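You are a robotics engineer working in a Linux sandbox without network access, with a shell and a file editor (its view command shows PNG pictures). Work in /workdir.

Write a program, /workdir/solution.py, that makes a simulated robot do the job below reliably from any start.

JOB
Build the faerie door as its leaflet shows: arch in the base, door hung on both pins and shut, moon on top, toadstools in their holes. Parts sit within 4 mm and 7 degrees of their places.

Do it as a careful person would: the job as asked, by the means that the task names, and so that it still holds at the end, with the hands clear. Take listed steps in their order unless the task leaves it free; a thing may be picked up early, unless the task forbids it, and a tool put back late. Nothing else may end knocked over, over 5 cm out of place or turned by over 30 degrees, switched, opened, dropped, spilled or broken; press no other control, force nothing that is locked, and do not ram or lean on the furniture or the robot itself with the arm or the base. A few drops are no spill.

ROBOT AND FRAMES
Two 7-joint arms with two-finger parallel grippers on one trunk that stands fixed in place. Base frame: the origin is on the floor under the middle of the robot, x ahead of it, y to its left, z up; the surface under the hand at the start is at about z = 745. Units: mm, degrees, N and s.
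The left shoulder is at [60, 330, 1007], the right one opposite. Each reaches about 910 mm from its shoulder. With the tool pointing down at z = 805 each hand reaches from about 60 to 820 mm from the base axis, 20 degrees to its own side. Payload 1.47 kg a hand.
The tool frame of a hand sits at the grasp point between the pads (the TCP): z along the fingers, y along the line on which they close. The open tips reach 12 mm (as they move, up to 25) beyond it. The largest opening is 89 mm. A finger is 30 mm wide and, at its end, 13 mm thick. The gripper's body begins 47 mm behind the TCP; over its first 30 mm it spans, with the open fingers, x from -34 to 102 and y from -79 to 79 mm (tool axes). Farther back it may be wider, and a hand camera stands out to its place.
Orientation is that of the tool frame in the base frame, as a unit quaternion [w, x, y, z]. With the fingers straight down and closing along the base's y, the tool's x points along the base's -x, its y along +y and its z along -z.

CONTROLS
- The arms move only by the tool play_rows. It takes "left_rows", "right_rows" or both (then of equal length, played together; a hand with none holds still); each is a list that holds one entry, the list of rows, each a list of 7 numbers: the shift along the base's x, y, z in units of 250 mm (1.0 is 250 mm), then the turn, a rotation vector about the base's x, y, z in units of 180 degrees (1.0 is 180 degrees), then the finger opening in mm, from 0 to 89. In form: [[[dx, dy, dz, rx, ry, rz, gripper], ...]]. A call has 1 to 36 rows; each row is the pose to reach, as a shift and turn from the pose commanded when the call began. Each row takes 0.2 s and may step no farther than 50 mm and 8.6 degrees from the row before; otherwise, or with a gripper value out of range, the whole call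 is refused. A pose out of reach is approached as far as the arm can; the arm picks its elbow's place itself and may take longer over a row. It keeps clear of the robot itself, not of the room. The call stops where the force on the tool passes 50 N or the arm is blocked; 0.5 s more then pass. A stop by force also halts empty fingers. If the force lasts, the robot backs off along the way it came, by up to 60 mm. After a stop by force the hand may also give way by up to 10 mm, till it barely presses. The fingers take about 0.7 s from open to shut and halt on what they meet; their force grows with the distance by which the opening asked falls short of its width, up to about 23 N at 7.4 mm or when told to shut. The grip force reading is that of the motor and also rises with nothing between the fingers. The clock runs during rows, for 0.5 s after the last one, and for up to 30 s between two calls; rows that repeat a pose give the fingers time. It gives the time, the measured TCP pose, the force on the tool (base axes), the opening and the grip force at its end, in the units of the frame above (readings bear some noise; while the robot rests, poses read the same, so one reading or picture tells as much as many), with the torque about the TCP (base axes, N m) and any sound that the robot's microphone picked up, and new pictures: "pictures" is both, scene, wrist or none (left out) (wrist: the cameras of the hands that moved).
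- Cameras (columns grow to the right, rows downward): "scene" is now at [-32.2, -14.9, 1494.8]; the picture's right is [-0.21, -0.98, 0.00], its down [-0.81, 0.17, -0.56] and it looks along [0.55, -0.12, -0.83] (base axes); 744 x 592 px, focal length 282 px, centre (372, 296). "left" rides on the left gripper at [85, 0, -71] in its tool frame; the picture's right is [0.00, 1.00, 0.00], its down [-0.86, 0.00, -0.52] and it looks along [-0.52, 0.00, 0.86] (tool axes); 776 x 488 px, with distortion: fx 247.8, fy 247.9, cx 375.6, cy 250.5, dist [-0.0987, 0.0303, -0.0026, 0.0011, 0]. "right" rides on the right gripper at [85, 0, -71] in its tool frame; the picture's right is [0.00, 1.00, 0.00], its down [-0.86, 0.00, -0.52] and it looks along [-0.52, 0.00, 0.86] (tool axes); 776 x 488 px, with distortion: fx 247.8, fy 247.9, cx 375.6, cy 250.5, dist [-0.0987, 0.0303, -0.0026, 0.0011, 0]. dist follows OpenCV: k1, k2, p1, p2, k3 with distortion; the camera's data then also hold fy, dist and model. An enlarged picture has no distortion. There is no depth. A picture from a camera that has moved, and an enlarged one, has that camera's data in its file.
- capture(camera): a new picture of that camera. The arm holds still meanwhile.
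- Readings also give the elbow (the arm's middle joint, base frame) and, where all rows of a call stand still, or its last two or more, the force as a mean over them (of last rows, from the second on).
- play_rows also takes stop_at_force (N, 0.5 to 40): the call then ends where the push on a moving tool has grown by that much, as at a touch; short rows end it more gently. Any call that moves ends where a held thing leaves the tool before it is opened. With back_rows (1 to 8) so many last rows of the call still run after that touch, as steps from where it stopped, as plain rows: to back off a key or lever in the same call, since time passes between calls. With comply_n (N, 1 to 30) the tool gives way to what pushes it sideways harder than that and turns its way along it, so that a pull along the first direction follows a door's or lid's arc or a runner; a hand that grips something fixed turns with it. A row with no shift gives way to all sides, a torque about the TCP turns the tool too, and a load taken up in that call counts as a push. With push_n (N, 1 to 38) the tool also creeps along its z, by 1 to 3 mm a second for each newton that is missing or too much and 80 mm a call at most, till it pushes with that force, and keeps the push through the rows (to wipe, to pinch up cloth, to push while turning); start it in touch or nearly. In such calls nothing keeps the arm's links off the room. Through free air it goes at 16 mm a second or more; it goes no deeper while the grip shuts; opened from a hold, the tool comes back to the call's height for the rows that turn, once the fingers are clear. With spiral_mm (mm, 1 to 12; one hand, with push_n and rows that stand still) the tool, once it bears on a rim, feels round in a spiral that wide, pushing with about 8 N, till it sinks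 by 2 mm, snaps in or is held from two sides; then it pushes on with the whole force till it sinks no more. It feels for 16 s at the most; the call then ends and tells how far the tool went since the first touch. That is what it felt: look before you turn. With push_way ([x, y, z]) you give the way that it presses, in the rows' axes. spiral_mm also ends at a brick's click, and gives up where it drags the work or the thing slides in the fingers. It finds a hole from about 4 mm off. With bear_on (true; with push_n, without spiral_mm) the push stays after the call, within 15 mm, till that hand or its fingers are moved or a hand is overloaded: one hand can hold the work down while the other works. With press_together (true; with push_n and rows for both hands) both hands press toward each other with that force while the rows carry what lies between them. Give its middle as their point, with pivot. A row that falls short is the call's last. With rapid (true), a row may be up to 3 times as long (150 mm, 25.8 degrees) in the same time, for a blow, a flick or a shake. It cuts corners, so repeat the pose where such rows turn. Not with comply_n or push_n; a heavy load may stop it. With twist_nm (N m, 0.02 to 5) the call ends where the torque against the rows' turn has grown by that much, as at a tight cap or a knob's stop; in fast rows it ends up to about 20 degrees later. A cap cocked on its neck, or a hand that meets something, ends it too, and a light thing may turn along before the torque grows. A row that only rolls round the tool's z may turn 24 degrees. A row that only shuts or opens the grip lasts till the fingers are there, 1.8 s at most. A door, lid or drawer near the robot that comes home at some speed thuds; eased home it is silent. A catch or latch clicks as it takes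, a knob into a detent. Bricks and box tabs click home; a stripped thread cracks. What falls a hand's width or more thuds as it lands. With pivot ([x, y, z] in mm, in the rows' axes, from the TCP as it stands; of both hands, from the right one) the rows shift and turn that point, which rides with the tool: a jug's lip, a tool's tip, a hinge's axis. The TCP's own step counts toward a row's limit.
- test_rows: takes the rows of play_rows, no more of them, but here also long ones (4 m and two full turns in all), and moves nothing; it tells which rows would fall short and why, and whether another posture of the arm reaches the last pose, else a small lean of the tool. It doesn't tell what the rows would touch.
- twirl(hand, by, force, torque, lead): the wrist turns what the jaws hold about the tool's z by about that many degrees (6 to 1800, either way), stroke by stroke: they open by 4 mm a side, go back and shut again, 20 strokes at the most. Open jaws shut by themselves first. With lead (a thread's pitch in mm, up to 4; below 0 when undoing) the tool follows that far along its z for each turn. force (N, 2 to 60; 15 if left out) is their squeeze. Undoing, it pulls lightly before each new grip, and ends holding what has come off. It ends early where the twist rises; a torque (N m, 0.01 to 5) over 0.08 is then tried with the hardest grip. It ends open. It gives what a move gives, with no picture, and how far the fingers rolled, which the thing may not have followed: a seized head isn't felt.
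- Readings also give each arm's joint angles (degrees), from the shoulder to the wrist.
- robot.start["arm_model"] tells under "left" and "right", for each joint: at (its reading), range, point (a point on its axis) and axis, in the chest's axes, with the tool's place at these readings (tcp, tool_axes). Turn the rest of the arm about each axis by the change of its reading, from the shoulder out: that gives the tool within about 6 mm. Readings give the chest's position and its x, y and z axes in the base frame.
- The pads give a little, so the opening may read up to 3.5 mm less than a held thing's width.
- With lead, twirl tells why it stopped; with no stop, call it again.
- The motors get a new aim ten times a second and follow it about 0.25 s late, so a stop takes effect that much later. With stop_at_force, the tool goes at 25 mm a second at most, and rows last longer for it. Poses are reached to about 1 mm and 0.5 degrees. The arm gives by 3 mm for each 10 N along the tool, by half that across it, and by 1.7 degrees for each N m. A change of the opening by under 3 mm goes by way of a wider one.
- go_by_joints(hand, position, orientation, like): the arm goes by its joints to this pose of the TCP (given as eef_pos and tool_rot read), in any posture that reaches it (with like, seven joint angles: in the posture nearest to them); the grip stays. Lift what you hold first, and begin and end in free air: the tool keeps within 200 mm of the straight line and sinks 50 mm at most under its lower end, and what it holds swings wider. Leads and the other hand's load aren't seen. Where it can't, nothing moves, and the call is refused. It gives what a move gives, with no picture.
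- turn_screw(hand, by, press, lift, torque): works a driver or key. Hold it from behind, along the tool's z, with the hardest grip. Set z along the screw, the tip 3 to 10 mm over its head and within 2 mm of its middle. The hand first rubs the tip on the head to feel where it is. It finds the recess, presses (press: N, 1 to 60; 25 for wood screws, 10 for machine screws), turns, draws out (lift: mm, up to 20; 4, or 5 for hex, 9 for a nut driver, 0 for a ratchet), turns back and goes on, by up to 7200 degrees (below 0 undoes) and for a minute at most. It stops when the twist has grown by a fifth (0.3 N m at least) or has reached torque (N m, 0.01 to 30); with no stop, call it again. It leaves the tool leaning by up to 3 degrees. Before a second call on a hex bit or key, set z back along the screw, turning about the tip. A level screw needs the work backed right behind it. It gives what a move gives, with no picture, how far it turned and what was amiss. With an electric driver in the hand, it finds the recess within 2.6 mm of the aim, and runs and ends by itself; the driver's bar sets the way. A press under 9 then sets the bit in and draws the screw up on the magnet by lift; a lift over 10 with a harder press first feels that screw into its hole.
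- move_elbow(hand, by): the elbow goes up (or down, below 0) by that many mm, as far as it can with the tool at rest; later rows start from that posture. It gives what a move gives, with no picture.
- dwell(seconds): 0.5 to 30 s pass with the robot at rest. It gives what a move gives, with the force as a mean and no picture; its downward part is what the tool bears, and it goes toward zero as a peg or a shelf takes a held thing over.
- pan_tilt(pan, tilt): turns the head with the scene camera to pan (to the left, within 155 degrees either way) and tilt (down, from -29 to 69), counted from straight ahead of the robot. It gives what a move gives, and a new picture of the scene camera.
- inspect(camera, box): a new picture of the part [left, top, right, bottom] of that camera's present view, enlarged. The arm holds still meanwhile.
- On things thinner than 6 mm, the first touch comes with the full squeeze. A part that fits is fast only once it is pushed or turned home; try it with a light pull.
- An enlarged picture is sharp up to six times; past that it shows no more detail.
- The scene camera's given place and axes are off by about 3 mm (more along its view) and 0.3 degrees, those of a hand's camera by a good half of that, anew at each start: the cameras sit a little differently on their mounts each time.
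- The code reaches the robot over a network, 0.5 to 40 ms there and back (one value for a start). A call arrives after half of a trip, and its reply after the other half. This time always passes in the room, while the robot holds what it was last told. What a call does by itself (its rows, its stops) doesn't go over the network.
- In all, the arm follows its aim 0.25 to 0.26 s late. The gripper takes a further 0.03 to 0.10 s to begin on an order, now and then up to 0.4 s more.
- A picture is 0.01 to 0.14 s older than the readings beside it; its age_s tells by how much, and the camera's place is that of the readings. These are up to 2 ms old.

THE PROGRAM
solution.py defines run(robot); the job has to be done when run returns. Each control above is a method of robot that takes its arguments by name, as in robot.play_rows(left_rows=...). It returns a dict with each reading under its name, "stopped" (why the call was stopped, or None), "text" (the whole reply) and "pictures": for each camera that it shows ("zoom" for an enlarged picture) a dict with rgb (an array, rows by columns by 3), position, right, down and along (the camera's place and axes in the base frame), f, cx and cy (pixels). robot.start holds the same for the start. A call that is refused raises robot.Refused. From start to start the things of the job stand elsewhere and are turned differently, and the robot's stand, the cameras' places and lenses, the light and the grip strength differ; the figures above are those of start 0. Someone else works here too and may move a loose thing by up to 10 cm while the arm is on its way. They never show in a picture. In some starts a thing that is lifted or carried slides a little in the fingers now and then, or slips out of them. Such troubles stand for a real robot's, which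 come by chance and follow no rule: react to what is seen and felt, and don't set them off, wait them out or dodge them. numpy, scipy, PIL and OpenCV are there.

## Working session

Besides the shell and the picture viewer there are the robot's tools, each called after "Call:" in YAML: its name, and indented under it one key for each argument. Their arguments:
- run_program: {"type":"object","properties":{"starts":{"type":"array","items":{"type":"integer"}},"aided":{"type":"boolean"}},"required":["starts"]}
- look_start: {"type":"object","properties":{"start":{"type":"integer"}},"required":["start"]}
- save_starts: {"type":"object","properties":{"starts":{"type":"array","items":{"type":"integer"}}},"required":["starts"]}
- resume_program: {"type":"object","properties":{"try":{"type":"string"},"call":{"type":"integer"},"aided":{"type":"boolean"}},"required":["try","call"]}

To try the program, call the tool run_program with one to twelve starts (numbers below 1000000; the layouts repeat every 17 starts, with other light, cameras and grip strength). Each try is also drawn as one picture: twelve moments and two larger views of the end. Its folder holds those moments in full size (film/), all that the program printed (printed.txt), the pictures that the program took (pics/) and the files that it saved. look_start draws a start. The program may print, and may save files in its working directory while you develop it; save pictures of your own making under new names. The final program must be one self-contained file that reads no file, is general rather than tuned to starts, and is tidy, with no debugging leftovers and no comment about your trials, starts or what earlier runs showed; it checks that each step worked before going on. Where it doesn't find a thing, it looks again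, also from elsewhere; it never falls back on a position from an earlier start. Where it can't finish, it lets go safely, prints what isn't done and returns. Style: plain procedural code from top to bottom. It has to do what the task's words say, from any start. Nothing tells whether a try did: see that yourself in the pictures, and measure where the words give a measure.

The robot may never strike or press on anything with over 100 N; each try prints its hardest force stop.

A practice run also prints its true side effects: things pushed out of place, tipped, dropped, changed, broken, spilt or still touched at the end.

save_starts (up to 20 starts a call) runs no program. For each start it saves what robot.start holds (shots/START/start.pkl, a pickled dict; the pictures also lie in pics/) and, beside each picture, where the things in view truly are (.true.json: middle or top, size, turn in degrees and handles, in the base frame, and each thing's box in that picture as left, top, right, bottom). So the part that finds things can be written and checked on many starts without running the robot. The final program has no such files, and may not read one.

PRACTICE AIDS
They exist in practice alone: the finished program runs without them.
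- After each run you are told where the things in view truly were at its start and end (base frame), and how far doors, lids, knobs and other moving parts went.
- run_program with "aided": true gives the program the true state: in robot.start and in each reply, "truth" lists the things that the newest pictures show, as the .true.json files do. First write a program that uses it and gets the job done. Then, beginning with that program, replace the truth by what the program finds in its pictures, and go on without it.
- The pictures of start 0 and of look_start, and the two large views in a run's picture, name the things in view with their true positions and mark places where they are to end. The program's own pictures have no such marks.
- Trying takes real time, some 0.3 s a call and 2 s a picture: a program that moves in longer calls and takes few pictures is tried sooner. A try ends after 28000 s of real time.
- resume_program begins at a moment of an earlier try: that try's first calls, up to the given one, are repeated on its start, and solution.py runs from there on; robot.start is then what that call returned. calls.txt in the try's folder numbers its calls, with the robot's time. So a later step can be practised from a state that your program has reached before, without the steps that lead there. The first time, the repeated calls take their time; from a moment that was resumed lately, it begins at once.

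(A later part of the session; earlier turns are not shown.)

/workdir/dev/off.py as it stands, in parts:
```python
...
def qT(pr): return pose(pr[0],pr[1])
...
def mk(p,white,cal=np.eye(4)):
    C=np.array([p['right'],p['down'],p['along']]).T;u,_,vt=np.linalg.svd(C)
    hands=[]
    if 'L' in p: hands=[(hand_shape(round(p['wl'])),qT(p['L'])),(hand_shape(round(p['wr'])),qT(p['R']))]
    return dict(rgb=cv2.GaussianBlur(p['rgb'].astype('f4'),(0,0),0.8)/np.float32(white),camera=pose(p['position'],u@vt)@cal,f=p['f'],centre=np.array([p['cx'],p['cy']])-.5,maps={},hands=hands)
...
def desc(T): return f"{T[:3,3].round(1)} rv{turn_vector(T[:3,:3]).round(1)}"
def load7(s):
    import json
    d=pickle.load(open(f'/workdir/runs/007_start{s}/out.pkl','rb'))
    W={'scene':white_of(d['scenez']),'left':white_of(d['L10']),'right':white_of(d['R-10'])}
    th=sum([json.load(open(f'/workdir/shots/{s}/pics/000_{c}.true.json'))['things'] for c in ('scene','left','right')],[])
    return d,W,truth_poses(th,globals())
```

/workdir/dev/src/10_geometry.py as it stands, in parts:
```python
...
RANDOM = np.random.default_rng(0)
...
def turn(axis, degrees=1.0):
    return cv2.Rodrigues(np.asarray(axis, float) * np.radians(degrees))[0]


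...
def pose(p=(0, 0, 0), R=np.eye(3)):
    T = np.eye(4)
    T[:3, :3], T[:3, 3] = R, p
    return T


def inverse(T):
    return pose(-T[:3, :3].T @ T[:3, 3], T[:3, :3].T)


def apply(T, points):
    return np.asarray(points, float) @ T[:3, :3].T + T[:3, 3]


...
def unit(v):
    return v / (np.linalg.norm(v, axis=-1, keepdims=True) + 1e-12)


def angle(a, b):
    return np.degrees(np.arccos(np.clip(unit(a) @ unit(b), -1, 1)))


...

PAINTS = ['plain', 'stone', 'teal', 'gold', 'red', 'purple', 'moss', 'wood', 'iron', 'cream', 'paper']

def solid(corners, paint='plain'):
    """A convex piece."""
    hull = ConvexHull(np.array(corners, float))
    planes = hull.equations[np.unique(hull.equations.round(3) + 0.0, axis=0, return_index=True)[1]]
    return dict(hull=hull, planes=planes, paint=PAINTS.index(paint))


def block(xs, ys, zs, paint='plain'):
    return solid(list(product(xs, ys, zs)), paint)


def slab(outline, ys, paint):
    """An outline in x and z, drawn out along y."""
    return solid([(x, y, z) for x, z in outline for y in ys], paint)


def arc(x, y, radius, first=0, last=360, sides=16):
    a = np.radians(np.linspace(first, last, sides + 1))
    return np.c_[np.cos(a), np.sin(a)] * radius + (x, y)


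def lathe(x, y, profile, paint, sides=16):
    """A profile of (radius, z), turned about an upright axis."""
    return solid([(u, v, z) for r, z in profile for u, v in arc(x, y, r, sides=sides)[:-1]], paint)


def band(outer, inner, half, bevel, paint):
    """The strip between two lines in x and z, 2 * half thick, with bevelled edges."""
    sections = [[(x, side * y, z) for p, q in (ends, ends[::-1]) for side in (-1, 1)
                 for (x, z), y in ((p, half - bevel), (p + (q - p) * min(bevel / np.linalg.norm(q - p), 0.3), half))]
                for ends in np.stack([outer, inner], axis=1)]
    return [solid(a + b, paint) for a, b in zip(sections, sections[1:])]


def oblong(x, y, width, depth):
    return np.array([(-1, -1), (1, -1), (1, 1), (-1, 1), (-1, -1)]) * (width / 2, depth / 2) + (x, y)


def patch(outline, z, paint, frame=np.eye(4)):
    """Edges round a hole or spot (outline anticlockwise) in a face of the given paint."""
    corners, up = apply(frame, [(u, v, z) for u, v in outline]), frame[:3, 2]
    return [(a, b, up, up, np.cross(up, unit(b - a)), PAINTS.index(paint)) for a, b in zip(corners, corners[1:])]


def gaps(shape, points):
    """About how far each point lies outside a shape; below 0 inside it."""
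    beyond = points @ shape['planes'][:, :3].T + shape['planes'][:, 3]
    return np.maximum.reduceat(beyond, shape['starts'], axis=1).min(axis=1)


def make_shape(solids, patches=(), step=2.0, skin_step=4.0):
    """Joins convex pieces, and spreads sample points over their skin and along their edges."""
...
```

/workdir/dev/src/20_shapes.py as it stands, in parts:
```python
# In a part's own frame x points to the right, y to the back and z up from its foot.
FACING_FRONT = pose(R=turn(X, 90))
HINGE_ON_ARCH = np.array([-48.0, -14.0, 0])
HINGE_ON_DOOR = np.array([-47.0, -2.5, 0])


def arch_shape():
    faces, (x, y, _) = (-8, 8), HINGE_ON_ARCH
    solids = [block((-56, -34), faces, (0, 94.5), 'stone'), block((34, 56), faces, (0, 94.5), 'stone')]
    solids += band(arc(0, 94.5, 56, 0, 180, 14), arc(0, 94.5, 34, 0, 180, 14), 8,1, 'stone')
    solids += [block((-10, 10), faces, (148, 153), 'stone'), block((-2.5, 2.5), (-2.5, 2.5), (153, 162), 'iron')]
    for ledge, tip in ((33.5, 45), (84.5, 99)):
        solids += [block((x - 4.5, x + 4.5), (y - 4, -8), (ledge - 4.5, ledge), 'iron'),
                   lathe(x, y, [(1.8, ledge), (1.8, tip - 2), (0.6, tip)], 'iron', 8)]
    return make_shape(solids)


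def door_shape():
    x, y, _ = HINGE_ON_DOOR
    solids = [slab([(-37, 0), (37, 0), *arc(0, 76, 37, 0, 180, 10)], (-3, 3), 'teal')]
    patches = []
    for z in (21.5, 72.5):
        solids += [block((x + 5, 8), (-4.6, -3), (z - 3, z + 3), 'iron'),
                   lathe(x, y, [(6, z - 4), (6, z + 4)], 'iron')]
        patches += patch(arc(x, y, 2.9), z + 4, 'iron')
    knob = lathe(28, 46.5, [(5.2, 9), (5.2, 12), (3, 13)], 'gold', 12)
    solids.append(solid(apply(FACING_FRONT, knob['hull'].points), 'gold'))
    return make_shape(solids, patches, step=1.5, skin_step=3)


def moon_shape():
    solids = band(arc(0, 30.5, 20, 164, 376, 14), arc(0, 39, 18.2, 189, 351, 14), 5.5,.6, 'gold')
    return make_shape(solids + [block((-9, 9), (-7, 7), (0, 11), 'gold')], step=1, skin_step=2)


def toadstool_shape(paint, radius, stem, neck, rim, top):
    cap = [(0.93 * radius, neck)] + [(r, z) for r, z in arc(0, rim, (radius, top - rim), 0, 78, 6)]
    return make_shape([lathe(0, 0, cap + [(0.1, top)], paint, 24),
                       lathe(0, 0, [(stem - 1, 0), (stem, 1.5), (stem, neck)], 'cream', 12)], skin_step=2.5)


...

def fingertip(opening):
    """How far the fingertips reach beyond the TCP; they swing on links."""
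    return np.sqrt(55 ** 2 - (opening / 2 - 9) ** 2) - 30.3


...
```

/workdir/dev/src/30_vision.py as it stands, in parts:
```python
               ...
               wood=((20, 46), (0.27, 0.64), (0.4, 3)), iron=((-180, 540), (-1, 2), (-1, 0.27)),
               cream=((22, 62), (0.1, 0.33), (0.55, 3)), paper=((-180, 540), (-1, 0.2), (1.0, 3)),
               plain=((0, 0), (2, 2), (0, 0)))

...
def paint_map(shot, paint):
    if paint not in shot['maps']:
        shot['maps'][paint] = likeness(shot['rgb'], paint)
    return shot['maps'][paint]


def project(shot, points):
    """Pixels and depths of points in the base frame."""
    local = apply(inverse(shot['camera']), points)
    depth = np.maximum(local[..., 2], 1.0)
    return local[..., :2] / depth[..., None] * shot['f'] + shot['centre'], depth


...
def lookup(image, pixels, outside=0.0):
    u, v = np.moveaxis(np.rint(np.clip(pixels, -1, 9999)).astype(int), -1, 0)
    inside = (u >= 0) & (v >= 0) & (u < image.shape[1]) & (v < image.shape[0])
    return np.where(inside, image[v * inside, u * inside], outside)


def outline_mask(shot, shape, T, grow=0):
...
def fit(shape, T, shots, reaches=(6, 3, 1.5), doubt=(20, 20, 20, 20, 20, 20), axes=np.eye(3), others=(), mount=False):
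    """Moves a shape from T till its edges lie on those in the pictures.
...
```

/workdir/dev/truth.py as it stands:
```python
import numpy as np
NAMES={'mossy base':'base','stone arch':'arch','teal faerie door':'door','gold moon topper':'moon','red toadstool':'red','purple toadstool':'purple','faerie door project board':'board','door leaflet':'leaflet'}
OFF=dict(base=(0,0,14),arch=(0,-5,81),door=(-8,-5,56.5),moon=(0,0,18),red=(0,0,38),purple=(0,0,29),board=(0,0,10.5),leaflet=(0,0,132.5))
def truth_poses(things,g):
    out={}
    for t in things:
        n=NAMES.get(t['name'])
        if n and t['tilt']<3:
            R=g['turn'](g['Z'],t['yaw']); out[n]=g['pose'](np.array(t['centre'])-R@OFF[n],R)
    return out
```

View /tmp/a.png

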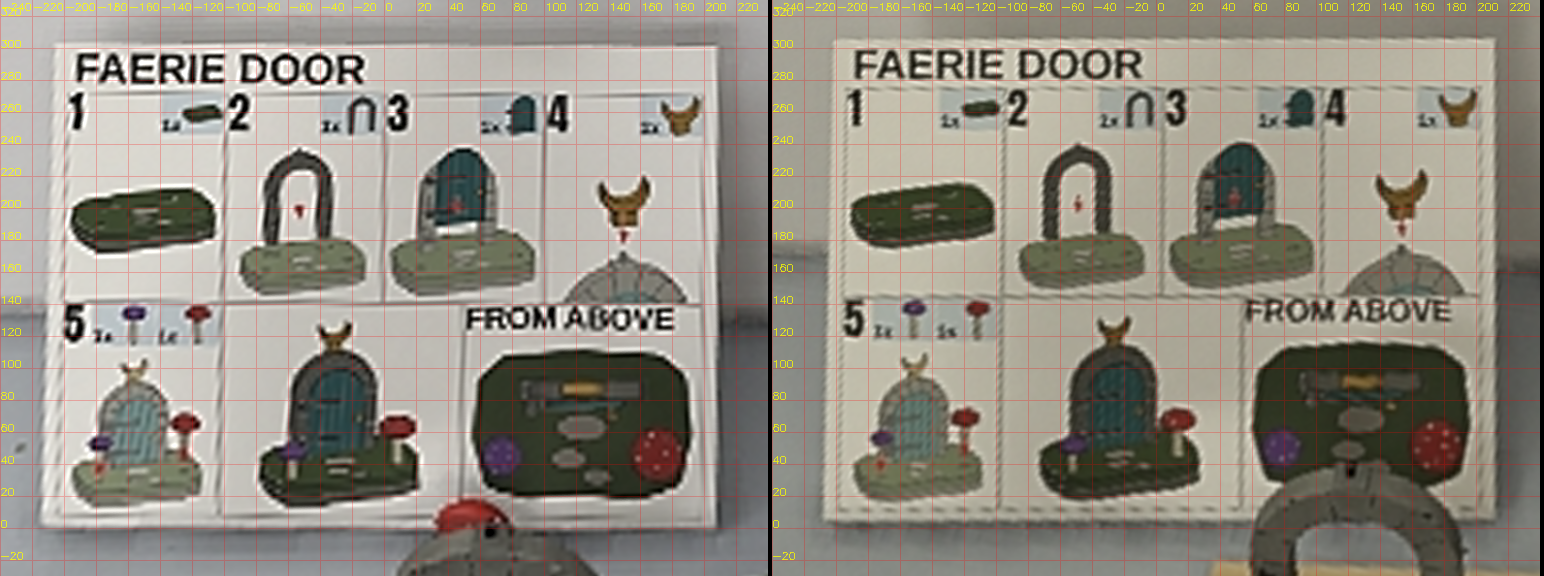

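```bash
cd /workdir && python3 - <<'E'
p='dev/src/20_shapes.py';s=open(p).read()
tail=s[s.index('def fingertip'):]
s='''# In a part's own frame x points to the right, y to the back and z up from its foot.
HINGE_ON_ARCH = np.array([-47.0, -16.45, 18])
HINGE_ON_DOOR = np.array([-47.1, -4.1, 0])


def arch_shape():
    x, y, _ = HINGE_ON_ARCH
    outer, inner = ([(r, 0), *arc(0, 94.3, r, 0, 180, 14), (-r, 0)] for r in (56, 34.1))
    solids = band(outer, inner, 8, 1, 'stone') + [block((-2.4, 2.4), (-2.4, 2.4), (150, 161.5), 'iron')]
    for ledge, tip in ((36, 47.1), (86, 101.2)):
        solids += [block((x - 4.4, x + 4.4), (y - 4.3, -8), (ledge - 4.3, ledge), 'iron'),
                   lathe(x, y, [(1.9, ledge), (1.9, tip - 2), (0.7, tip)], 'iron', 8)]
    return make_shape(solids)


def door_shape():
    x, y, _ = HINGE_ON_DOOR
    solids = [slab([(-37, 0), (37, 0), *arc(0, 76, 37, 0, 180, 12)], (-2.9, 2.9), 'teal')]
    for z in (22, 72):
        solids += [block((x + 4, 8), (-5, -2.9), (z - 3, z + 3), 'iron'), lathe(x, y, [(5.95, z - 4), (5.95, z + 4)], 'iron')]
    knob = lathe(27.1, 48, [(5, 9), (5, 12), (3, 13)], 'gold', 12)['hull'].points
    return make_shape(solids + [solid(knob @ turn(X, 90).T, 'gold')], step=1.5, skin_step=3)


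def moon_shape():
    solids = band(arc(0, 29.85, 20.05, 164, 376, 14), arc(0, 39.1, 18.4, 189, 351, 14), 5.5, 0.8, 'gold')
    return make_shape(solids + [block((-8.95, 8.95), (-6.95, 6.95), (0, 10.9), 'gold')], step=1, skin_step=2)


def toadstool_shape(paint, radius, stem, neck, rim, top):
    cap = [(0.93 * radius, neck), *arc(0, rim, (radius, top - rim), 0, 78, 6), (0.1, top)]
    stalk = [(stem - 0.8, 0), (stem, 0.8), (stem, neck)]
    return make_shape([lathe(0, 0, cap, paint, 24), lathe(0, 0, stalk, 'cream', 12)], step=1.5, skin_step=2.5)


def base_shape():
    left = [(-49.7, -65.8), (-82.6, -57.2), (-89, -51.5), (-100.7, -11.6), (-96.1, 37.7), (-91.2, 46.2), (-71, 63)]
    right = [(51.8, -66.7), (86.6, -54), (91.1, -47.5), (99.9, -8), (94.6, 40.8), (92, 47.3), (70, 63.9)]
    solids = [solid([(k * x, k * y, z) for x, y in half + [(0, -61.8), (0, 68)] for k, z in layers], paint)
              for paint, layers in (('moss', ((1, 13), (1, 27), (0.985, 28))), ('plain', ((1, 0), (1, 13))))
              for half in (left, right)]
    holes = [oblong(-45, 32, 23.2, 17.3), oblong(45, 32, 23.2, 17.3), arc(-73.9, -28, 5.8), arc(68, -26, 7.6)]
    stones = [arc(-0.1, -2, (22.9, 12.7), sides=9), arc(-12.1, -29.9, (16.1, 8.95), sides=9),
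              arc(13.9, -45.9, (13.4, 7.45), sides=9)]
    patches = [e for hole in holes for e in patch(hole, 27.2, 'moss')]
    patches += [e for stone in stones for e in patch(stone, 28.8, 'moss')]
    return make_shape(solids, patches, step=3, skin_step=8)


def board_shape():
    racks = [((-198, -62), (53, 87)), ((-158, -96.5), (-56, -43.7)), ((-158, -96.5), (-36.4, -24.3)), ((75, 195), (-112, -78.4))]
    solids = [block((-230, 230), (-140, 140), (0, 9), 'wood')] + [block(xs, ys, (9, 21), 'wood') for xs, ys in racks]
    holes = [arc(100, -95.2, 7.8), arc(170, -95.2, 5.9)]
    return make_shape(solids, [e for hole in holes for e in patch(hole, 21, 'wood')], step=5, skin_step=16)


def leaflet_shape():
    """The leaning sheet on its stand, with its darkest prints."""
    sheet = pose((0, -91, 2), turn(X, -27))
    prints = [((-192, -105), (180, 208)), ((62, 188), (22, 106)), ((-75, 22), (16, 46)), ((-55, -6), (46, 104)),
              ((35, 68), (192, 230))]
    solids = [slab([(-210, 0), (210, 0), (-210, 298), (210, 298)], (0, 4), 'paper')]
    solids += [block(us, (-0.3, 0), vs, 'ink') for us, vs in prints]
    solids = [solid(apply(sheet, piece['hull'].points), PAINTS[piece['paint']]) for piece in solids]
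    stand = solid([(x, y, z) for x in (-205, 205) for y, z in ((-86, 0), (97, 0), (46, 255))])
    return make_shape(solids + [stand], step=8, skin_step=16)


SHAPES = dict(arch=arch_shape(), door=door_shape(), moon=moon_shape(), base=base_shape(), board=board_shape(),
              red=toadstool_shape('red', 24, 7, 58.3, 62.7, 76), purple=toadstool_shape('purple', 18, 5.2, 44.6, 48, 58.3),
              leaflet=leaflet_shape())


'''+tail
open(p,'w').write(s)
p='dev/src/10_geometry.py';s=open(p).read()
s=s.replace("'cream', 'paper']","'cream', 'paper', 'ink']")
open(p,'w').write(s)
p='dev/src/30_vision.py';s=open(p).read()
s=s.replace("""               plain=((0, 0), (2, 2), (0, 0)))""","""               ink=((-180, 540), (-1, 2), (-1, 0.6)), plain=((0, 0), (2, 2), (0, 0)))""").replace("(-1, 0.2), (1.0, 3)),","(-1, 0.2), (0.95, 3)),")
s+='''

# ---------------------------------------------------------------- searching pictures for a shape

def evidence(shape, shot, middle, others):
    """For each paint of a shape: 1 where the picture shows it, -1 where it shows that the shape is not there."""
    paints = [p for p in np.unique(shape['skin'][:, 6]).astype(int) if PAINTS[p] != 'plain']
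    maps = {paint: paint_map(shot, paint) for paint in paints}
    against = 1 - np.max(list(maps.values()), axis=0)
    for other, T in [*others, *shot['hands']]:
        against[outline_mask(shot, other, T, 2)] = 0
    if PAINTS[shape['paint']] == 'paper':
        return {paint: 2 * like - 1 for paint, like in maps.items()}
    return {paint: like - against for paint, like in maps.items()}


def coverage(shape, Rs, ps, shots, maps, count):
    """How well the shape would cover its colours in the pictures, for many poses at once."""
    skin = shape['skin'][np.isin(shape['skin'][:, 6], list(maps[0]))][:count].astype(np.float32)
    total = 0
    for shot, values in zip(shots, maps):
        to_camera = inverse(shot['camera'])
        turns = np.float32(to_camera[:3, :3] @ Rs).transpose(0, 2, 1)
        local = skin[:, :3] @ turns + np.float32(apply(to_camera, ps))[:, None]
        depth = np.maximum(local[..., 2], 20)
        facing = np.maximum(-np.einsum('pni,pni->pn', skin[:, 3:6] @ turns, unit(local)), 0)
        pixels = local[..., :2] * (shot['f'] / depth)[..., None] + np.float32(shot['centre'])
        weight = facing * np.minimum(shot['range'] / depth, 1.3) ** 2
        for paint, image in values.items():
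            own = skin[:, 6] == paint
            total = total + (lookup(image, pixels[:, own]) * weight[:, own]).sum(axis=1)
    return 4 * total / len(skin) / len(shots)


def blurred(image, shot, mm):
    return cv2.blur(image, (2 * round(mm * shot['f'] / shot['range']) + 1,) * 2)


def climb(shape, Rs, ps, shots, others, shifts=np.eye(3), turns=np.eye(3)):
    """Improves many guesses by random steps along and about the given axes; gives the best that differ."""
    middle = (ps + Rs @ shape['middle']).mean(axis=0)
    shots = [dict(shot, range=np.linalg.norm(shot['camera'][:3, 3] - middle)) for shot in shots]
    sharp = [evidence(shape, shot, middle, others) for shot in shots]
    for scale, keep, count in ((0.25, 160, 70), (0.12, 60, 120), (0.06, 30, 200), (0.025, 30, 400)):
        mm = scale * shape['radius']
        maps = [{paint: blurred(image, shot, mm / 3) for paint, image in values.items()} for shot, values in zip(shots, sharp)]
        scores = coverage(shape, Rs, ps, shots, maps, count)
        for size in (1.3, 1, 0.5) * 4:
            spin = Rotation.from_rotvec(RANDOM.normal(0, 1.2 * size * scale, (len(ps), len(turns))) @ turns).as_matrix()
            new_Rs = spin @ Rs
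            new_ps = ps + (Rs - new_Rs) @ shape['middle'] + RANDOM.normal(0, 0.7 * size * mm, (len(ps), len(shifts))) @ shifts
            new = coverage(shape, new_Rs, new_ps, shots, maps, count)
            better = new > scores
            Rs, ps, scores = np.where(better[:, None, None], new_Rs, Rs), np.where(better[:, None], new_ps, ps), np.maximum(new, scores)
        order = np.argsort(-scores)[:keep]
        Rs, ps, scores = Rs[order], ps[order], scores[order]
    best = []
    for R, p, score in zip(Rs, ps, scores):
        if all(np.linalg.norm(p - T[:3, 3]) > 0.3 * shape['radius'] or angle(R[:, 2], T[:3, 2]) > 25 for T, _ in best):
            best.append((pose(p, R), float(score)))
    return best[:3]


def colour_spots(shape, shots, points, others, most):
    """The points where the pictures agree best on a patch of the shape's colour."""
    score, seen = np.zeros(len(points)), np.full(len(points), 0.5)
    for shot in shots:
        shot = dict(shot, range=np.linalg.norm(shot['camera'][:3, 3] - points.mean(axis=0)))
        like, pixels = paint_map(shot, shape['paint']), project(shot, points)[0]
        open_view = ~np.any([outline_mask(shot, *thing) for thing in [*others, *shot['hands']]], axis=0)
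        score += lookup(blurred(like, shot, 6) - blurred(like, shot, 1.5 * shape['radius']), pixels)
        seen += lookup(np.maximum(open_view, like), pixels)
    score, spots = score / seen, []
    while len(spots) < most and score.max() > 0.15:
        spots.append(points[score.argmax()])
        score[np.linalg.norm(points - spots[-1], axis=1) < 1.3 * shape['radius']] = 0
    return spots
'''
open(p,'w').write(s)
E
cat > /tmp/t.py <<'E'
exec(open('/workdir/dev/off.py').read())
def find_flat(name,shots,z,yaws,others=()):
    shape=SHAPES[name];n=1500
    Rs=Rotation.from_euler('z',RANDOM.uniform(*yaws,(n,1)),degrees=True).as_matrix()
    ps=np.c_[RANDOM.uniform(300,900 if name=='leaflet' else 700,n),RANDOM.uniform(-400,400,n),np.full(n,z)]
    out=[]
    for T,sc in climb(shape,Rs,ps,shots,others,np.array([X,Y]),np.array([Z])):
        for Tw in (T,T@pose(R=turn(Z,180)))[:1+(name!='leaflet')]:
            F,q,_=fit(shape,Tw,shots,(16,8,4,2),(20,20,1,.3,.3,10),others=others);out.append((q*sc,sc,q,F))
    return sorted(out,key=lambda o:-o[0])
for s in (5,6,15):
    d,W,TT=load7(s)
    sc=[mk(d[k],W['scene']) for k in ('scene','scenez')]
    for name,z,yaws in (('board',745,(-180,180)),('leaflet',745,(-135,-45)),('base',754,(-180,180))):
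        t=time.time();o=find_flat(name,sc,z,yaws)
        print(s,name,desc(TT[name]) if name in TT else '',round(time.time()-t,1),[(round(a[1],2),round(a[2],2),desc(a[3])) for a in o[:2]])
E
time python3 /tmp/t.py
```

```text
5 board [424.  -47.  744.5] rv[  0.   0. -90.] 1.2 [(1.2, 0.52, '[434.7 -47.3 741.7] rv[ -0.7   0.7 -90.5]'), (1.2, 0.48, '[434.7 -47.4 741.8] rv[ 0.7  0.7 89.5]')]
5 leaflet [693.  227.  745.5] rv[  0.   0. -88.] 1.4 [(0.78, 0.43, '[698.5 225.9 746. ] rv[  0.2  -0.2 -87.8]')]
5 base [ 509. -199.  754.] rv[  0.   0. -44.] 1.0 [(1.75, 0.75, '[ 514.5 -200.8  754.4] rv[  0.1  -0.3 -44.7]'), (1.75, 0.18, '[ 514.4 -200.5  754.1] rv[ -0.3  -0.5 136.1]')]
6 board [517.  -90.  744.5] rv[  0.   0. -90.] 1.1 [(1.19, 0.14, '[360.9  -0.7 743. ] rv[0.1 1.7 0.2]'), (1.19, 0.13, '[374.1  -0.9 743.3] rv[  -1.8    0.6 -179.9]')]
6 leaflet  1.6 [(0.79, 0.57, '[813.6 137.5 746.2] rv[ -1.3   0.3 -90.8]')]
6 base [ 626. -206.  754.] rv[  0.   0. -68.] 1.5 [(1.3, 0.7, '[ 621.8 -206.7  750.3] rv[ -0.1   0.6 -67.8]'), (1.3, 0.28, '[ 616.6 -206.   753.7] rv[ -0.3  -2.5 112.7]')]
15 board [422.  -20.  744.5] rv[ -0.  -0. -91.] 0.7 [(1.09, 0.54, '[427.9 -17.6 742.2] rv[ -1.    1.1 -91. ]'), (1.09, 0.52, '[427.9 -17.7 742.4] rv[ 1.2  1.  89. ]')]
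15 leaflet [738.  209.  745.5] rv[  0.   0. -89.] 0.7 [(0.73, 0.48, '[738.1 211.4 745.5] rv[  0.4  -0.3 -89.2]')]
15 base [489. -66. 754.] rv[  -0.   -0. -154.] 0.6 [(1.87, 0.75, '[489.7 -63.2 755. ] rv[  -0.2   -0.3 -154.1]'), (1.87, 0.19, '[491.5 -62.9 753.7] rv[-0.5 -0.  26.6]')]
real	0m15.632s
user	0m9.426s
sys	0m3.957s
```

```bash
cd /workdir && python3 - <<'E'
p='dev/src/20_shapes.py';s=open(p).read()
s=s.replace("""    return make_shape(solids, [e for hole in holes for e in patch(hole, 21, 'wood')], step=5, skin_step=16)
""","""    shape = make_shape(solids, [e for hole in holes for e in patch(hole, 21, 'wood')], step=5, skin_step=16)
    around = [(x, y, 0, *Z, PAINTS.index('table')) for x in range(-275, 276, 10) for y in range(-185, 186, 10)
              if abs(x) > 235 or abs(y) > 145]
    return dict(shape, skin=RANDOM.permutation(np.vstack([shape['skin'], around])))
""")
open(p,'w').write(s)
p='dev/src/10_geometry.py';s=open(p).read()
s=s.replace("'paper', 'ink']","'paper', 'ink', 'table']")
open(p,'w').write(s)
p='dev/src/30_vision.py';s=open(p).read()
s=s.replace("plain=((0, 0), (2, 2), (0, 0)))","table=((-180, 540), (-1, 0.14), (0.55, 1.5)), plain=((0, 0), (2, 2), (0, 0)))")
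s=s.replace("""    if PAINTS[shape['paint']] == 'paper':
        return {paint: 2 * like - 1 for paint, like in maps.items()}
""","")
open(p,'w').write(s)
E
cat >> dev/off.py <<'E'
def find_flat(name,shots,z,yaws,others=()):
    shape=SHAPES[name];n=1500
    Rs=Rotation.from_euler('z',RANDOM.uniform(*yaws,(n,1)),degrees=True).as_matrix()
    ps=np.c_[RANDOM.uniform(300,900 if name=='leaflet' else 700,n),RANDOM.uniform(-400,400,n),np.full(n,z)]
    out=[]
    for T,sc in climb(shape,Rs,ps,shots,others,np.array([X,Y]),np.array([Z])):
        for Tw in (T,T@pose(R=turn(Z,180)))[:1+(name=='base')]:
            F,q,_=fit(shape,Tw,shots,(16,8,4,2),(20,20,.3,.03,.03,10),others=others);out.append((q*sc,sc,q,F))
    return sorted(out,key=lambda o:-o[0])
E
cat > /tmp/t.py <<'E'
exec(open('/workdir/dev/off.py').read())
def search(name,shots,others,board,leaflet,most=3):
    shape=SHAPES[name]
    grid=np.array(list(product(range(-380,381,8),range(-290,291,8),(8,20,45,70,110))),float)
    pts=apply(board,grid);pts=pts[gaps(SHAPES['leaflet'],apply(inverse(leaflet),pts))>6]
    out=[]
    for spot in colour_spots(shape,shots,pts,others,most):
        n=1200;Rs=Rotation.random(n,random_state=RANDOM).as_matrix()
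        sk=shape['skin'][shape['skin'][:,6]==shape['paint'],:3]
        ps=spot-np.einsum('nij,nj->ni',Rs,RANDOM.choice(sk,n))
        for T,sc in climb(shape,Rs,ps,shots,others):
            for Tw in (T,T@pose(R=turn(Z,180)))[:1+(name in('arch','door'))]:
                F,q,_=fit(shape,Tw,shots,(5,3,2),others=others);out.append((q*sc,sc,q,F))
    return sorted(out,key=lambda o:-o[0])
import sys
for s in (5,6,15):
    d,W,TT=load7(s)
    sc=[mk(d[k],W['scene']) for k in ('scene','scenez')]
    B=find_flat('board',sc,745,(-170,-10));print('board',[(round(a[1],2),round(a[2],2),desc(a[3])) for a in B]);B=B[0][3]
    Lf=find_flat('leaflet',sc,745,(-135,-45))[0][3]
    shots=sc[1:]+[mk(d[k],W['left']) for k in ('L10','L180')]+[mk(d[k],W['right']) for k in ('R-10','R-180')]
    others=[]
    for name in ('door','arch','red','purple','moon'):
        t=time.time();o=search(name,shots,others,B,Lf)
        print(s,name,desc(TT[name]) if name in TT else '',round(time.time()-t,1))
        for a in o[:3]: print('      ',round(a[1],2),round(a[2],2),desc(a[3]),'tilt',round(angle(a[3][:3,2],Z)))
        if o: others.append((SHAPES[name],o[0][3]))
E
time python3 /tmp/t.py
```

```text
board [(1.76, 0.38, '[435.  -47.4 743.1] rv[ 0.   0.  89.5]')]
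5 door [385.   83.  753.5] rv[  0.   0. -90.] 14.1
       0.59 0.21 [383.7  85.3 753.9] rv[  0.3   1.2 -89.2] tilt 1
       0.59 0.15 [387.2  86.6 754.4] rv[ 1.  -3.  94.2] tilt 3
       0.54 0.1 [417.   64.2 755.9] rv[  20.4  -35.9 -129.3] tilt 33
5 arch [494.  83. 754.] rv[  0.   0. -90.] 9.2
       0.8 0.33 [496.   80.5 754.6] rv[ -0.   -0.2 -90.6] tilt 0
       0.8 0.28 [496.   80.6 755.4] rv[-0.2 -0.  89.4] tilt 0
       0.22 0.43 [712.  329.7 821.3] rv[-138.5  -15.2   81.4] tilt 117
5 red [261.  58. 745.] rv[  0.   0. -77.] 7.0
       0.44 0.27 [278.2  58.7 744.3] rv[ 11.3 -10.7 -87.3] tilt 14
       0.41 0.25 [260.2  71.9 747.5] rv[  -3.6   21.8 -177.1] tilt 14
       0.39 0.2 [247.4  53.5 867.9] rv[-174.1   12.5  -21. ] tilt 166
5 purple [442. -33. 754.] rv[  -0.   -0. -170.] 6.5
       0.48 0.27 [444.  -34.  753.9] rv[-4.2 -1.1 73.8] tilt 4
       0.43 0.25 [437.5 -31.4 754.6] rv[ 8.4  1.6 98.1] tilt 8
       0.49 0.21 [460.  -29.5 755.1] rv[  3.6 -19.2  18.3] tilt 19
5 moon  6.0
       0.68 0.15 [ 325.2 -307.9  745.2] rv[-37.6  74.8  -2.2] tilt 84
       0.68 0.14 [ 328.7 -295.3  759.5] rv[142.9   9.7  45.5] tilt 134
       0.68 0.12 [ 333.5 -313.   733.1] rv[-39.5  29.7  -1.9] tilt 49
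board [(1.45, 0.35, '[514.3 -89.8 742. ] rv[ -0.   0. -90.]')]Traceback (most recent call last):
  File "/tmp/t.py", line 21, in <module>
    shots=sc[1:]+[mk(d[k],W['left']) for k in ('L10','L180')]+[mk(d[k],W['right']) for k in ('R-10','R-180')]
                     ~^^^
KeyError: 'L180'

real	0m47.867s
user	0m32.388s
sys	0m15.701s
```

```bash
cd /workdir && sed -i "s/for s in (5,6,15):/for s in (5,):/; s/for name in ('door','arch','red','purple','moon')/for name in ('door','moon')/" /tmp/t.py && time python3 -m cProfile -s tottime /tmp/t.py | grep -A14 "tottime" ; time OPENBLAS_NUM_THREADS=1 python3 /tmp/t.py | grep '^5';  time MALLOC_TRIM_THRESHOLD_=1000000000 MALLOC_MMAP_THRESHOLD_=1000000000 python3 /tmp/t.py | grep '^5'; python3 -c "import threadpoolctl"
```

```text
   ncalls  tottime  percall  cumtime  percall filename:lineno(function)
      416    3.707    0.009    8.037    0.019 <string>:428(coverage)
      292    1.854    0.006    1.854    0.006 {blur}
       29    1.685    0.058    1.732    0.060 <string>:109(gaps)
     3556    1.587    0.000    2.118    0.001 <string>:293(lookup)
    38485    1.517    0.000    1.517    0.000 {method 'reduce' of 'numpy.ufunc' objects}
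      650    0.602    0.001    0.806    0.001 <string>:255(likeness)
      421    0.568    0.001    2.641    0.006 <string>:327(match_edges)
      421    0.446    0.001    1.074    0.003 <string>:308(hidden)
    21319    0.426    0.000    1.906    0.000 <string>:47(unit)
     1847    0.391    0.000    0.391    0.000 {built-in method numpy._core._multiarray_umath.c_einsum}
    27159    0.339    0.000    1.613    0.000 _linalg.py:2623(norm)
        9    0.318    0.035    0.318    0.035 {GaussianBlur}
    17331    0.276    0.000    0.276    0.000 {method 'astype' of 'numpy.ndarray' objects}
        9    0.255    0.028    0.879    0.098 <string>:115(make_shape)
5 door [385.   83.  753.5] rv[  0.   0. -90.] 8.8
5 moon  4.9
5 door [385.   83.  753.5] rv[  0.   0. -90.] 7.6
5 moon  4.6
real	0m18.658s
user	0m15.573s
sys	0m3.931s

real	0m17.062s
user	0m13.312s
sys	0m3.367s

real	0m14.672s
user	0m14.219s
sys	0m1.414s
Traceback (most recent call last):
  File "<string>", line 1, in <module>
    import threadpoolctl
ModuleNotFoundError: No module named 'threadpoolctl'
```

```bash
cd /workdir && python3 - <<'E'
exec(open('dev/off.py').read())
d,W,TT=load7(15)
for k in ('scene','scenez','scenez2','Lw10','L10','Ldoor0','Rbase-10','Rtopper-10'):
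    p=d[k];s=mk(p,np.ones(3));H=qT(p['L' if k[0]=='L' else 'R']) if k[0]!='s' else np.eye(4)
    print(k,p['rgb'].shape,round(p['f']),round(p['cx'],1),round(p['cy'],1),desc(inverse(H)@s['camera']),[x for x in p if x not in ('rgb','position','right','down','along','f','cx','cy','L','R','wl','wr','hand','truth')], p['along'].tolist())
E
cat dev/e3.py | head -30; sed -n 1,12p runs/007_start5/calls.txt | cut -c1-200
```

```text
scene (592, 744, 3) 336 372.0 296.0 [ -34.1    3.4 1491.1] rv[-112.   106.5  -29.9] ['age_s'] [0.5197, 0.0264, -0.854]
scenez (592, 744, 3) 782 311.6 340.2 [ -34.1    3.4 1491.1] rv[-112.   106.5  -29.9] ['age_s'] [0.5197, 0.0264, -0.854]
scenez2 (592, 744, 3) 1659 515.1 735.1 [ -33.9    3.4 1491.1] rv[-112.   106.5  -29.9] ['age_s'] [0.5196, 0.0264, -0.854]
Lw10 (488, 776, 3) 248 375.6 250.5 [ 85.    0.6 -70.1] rv[-24.5 -24.4  87.4] ['fy', 'dist', 'model', 'age_s'] [0.5094, 0.0895, -0.8559]
L10 (487, 776, 3) 390 389.7 241.1 [ 85.    0.5 -70.1] rv[-24.5 -24.4  87.4] ['age_s'] [0.5094, 0.0896, -0.8558]
Ldoor0 (487, 776, 3) 826 387.3 244.2 [ 85.1   0.4 -70.4] rv[-24.5 -24.3  87.5] ['age_s'] [0.5072, -0.0945, -0.8567]
Rbase-10 (487, 776, 3) 652 390.6 242.1 [ 84.1   0.1 -70.6] rv[-24.6 -24.4  87.5] ['age_s'] [0.5128, -0.0909, -0.8537]
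Rtopper-10 (487, 776, 3) 1155 393.7 242.7 [ 83.9   0.7 -70.8] rv[-24.5 -24.4  87.6] ['age_s'] [0.5112, -0.0848, -0.8553]
def view(name,h,P,yaw,dist,half):
    R=Rz(yaw)@DOWN; a=R@CAMA
    try: goj(h,A(P)-a*dist-R@CAMP,R)
    except S['r'].Refused as e: print('REF',name,str(e)[:200]); return
    zoom_at(name,h,P,half)
def run(robot):
    init(robot)
    goj('right',[280,-370,1120],Rz(-90)@DOWN)
    goj('left',[280,400,1120],Rz(90)@DOWN)
    r=snap('scene','scene')
    T={t['name'].split()[-1] if 'toad' not in t['name'] else t['name'].split()[0]:t for t in robot.start['truth']+r['truth']}
    print(T.keys())
    B=A(T['board']['centre'])
    p=OUT['scene'];d=B+[40,-20,20]-p['position'];u=p['f']*(d@p['right'])/(d@p['along'])+p['cx'];v=p['f']*(d@p['down'])/(d@p['along'])+p['cy']
    snap('scenez','scene',[u-160,v-127,u+160,v+127])
    snap('scenez2','scene',[u-130,v-130,u+20,v-10])
    for yaw in (10,90,180):
        view(f'L{yaw}','left',B+[0,80,0],yaw,400,230)
        snap(f'Lw{yaw}','left')
    view('Larch0','left',T['arch']['centre'],20,250,110)
    view('Larch1','left',T['arch']['centre'],120,250,110)
    view('Ldoor0','left',T['door']['centre'],-10,280,80)
    view('Ldoor1','left',T['door']['centre'],100,280,80)
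    goj('left',[280,400,1120],Rz(90)@DOWN)
    for yaw in (-10,-90,-180):
        view(f'R{yaw}','right',B+[0,-80,0],yaw,400,230)
    for yaw in (-10,-120,-240):
        view(f'Rbase{yaw}','right',T['base']['centre'],yaw,280,100)
    for n in ('topper','red','purple'):
        if n in T:
1 2.5 s go_by_joints
2 4.2 s go_by_joints
3 4.3 s capture
4 4.4 s inspect
5 4.5 s inspect
6 7.4 s go_by_joints
7 7.4 s inspect
8 7.4 s capture
9 9.7 s go_by_joints
10 9.8 s inspect
11 9.8 s capture
12 12.8 s go_by_joints
```

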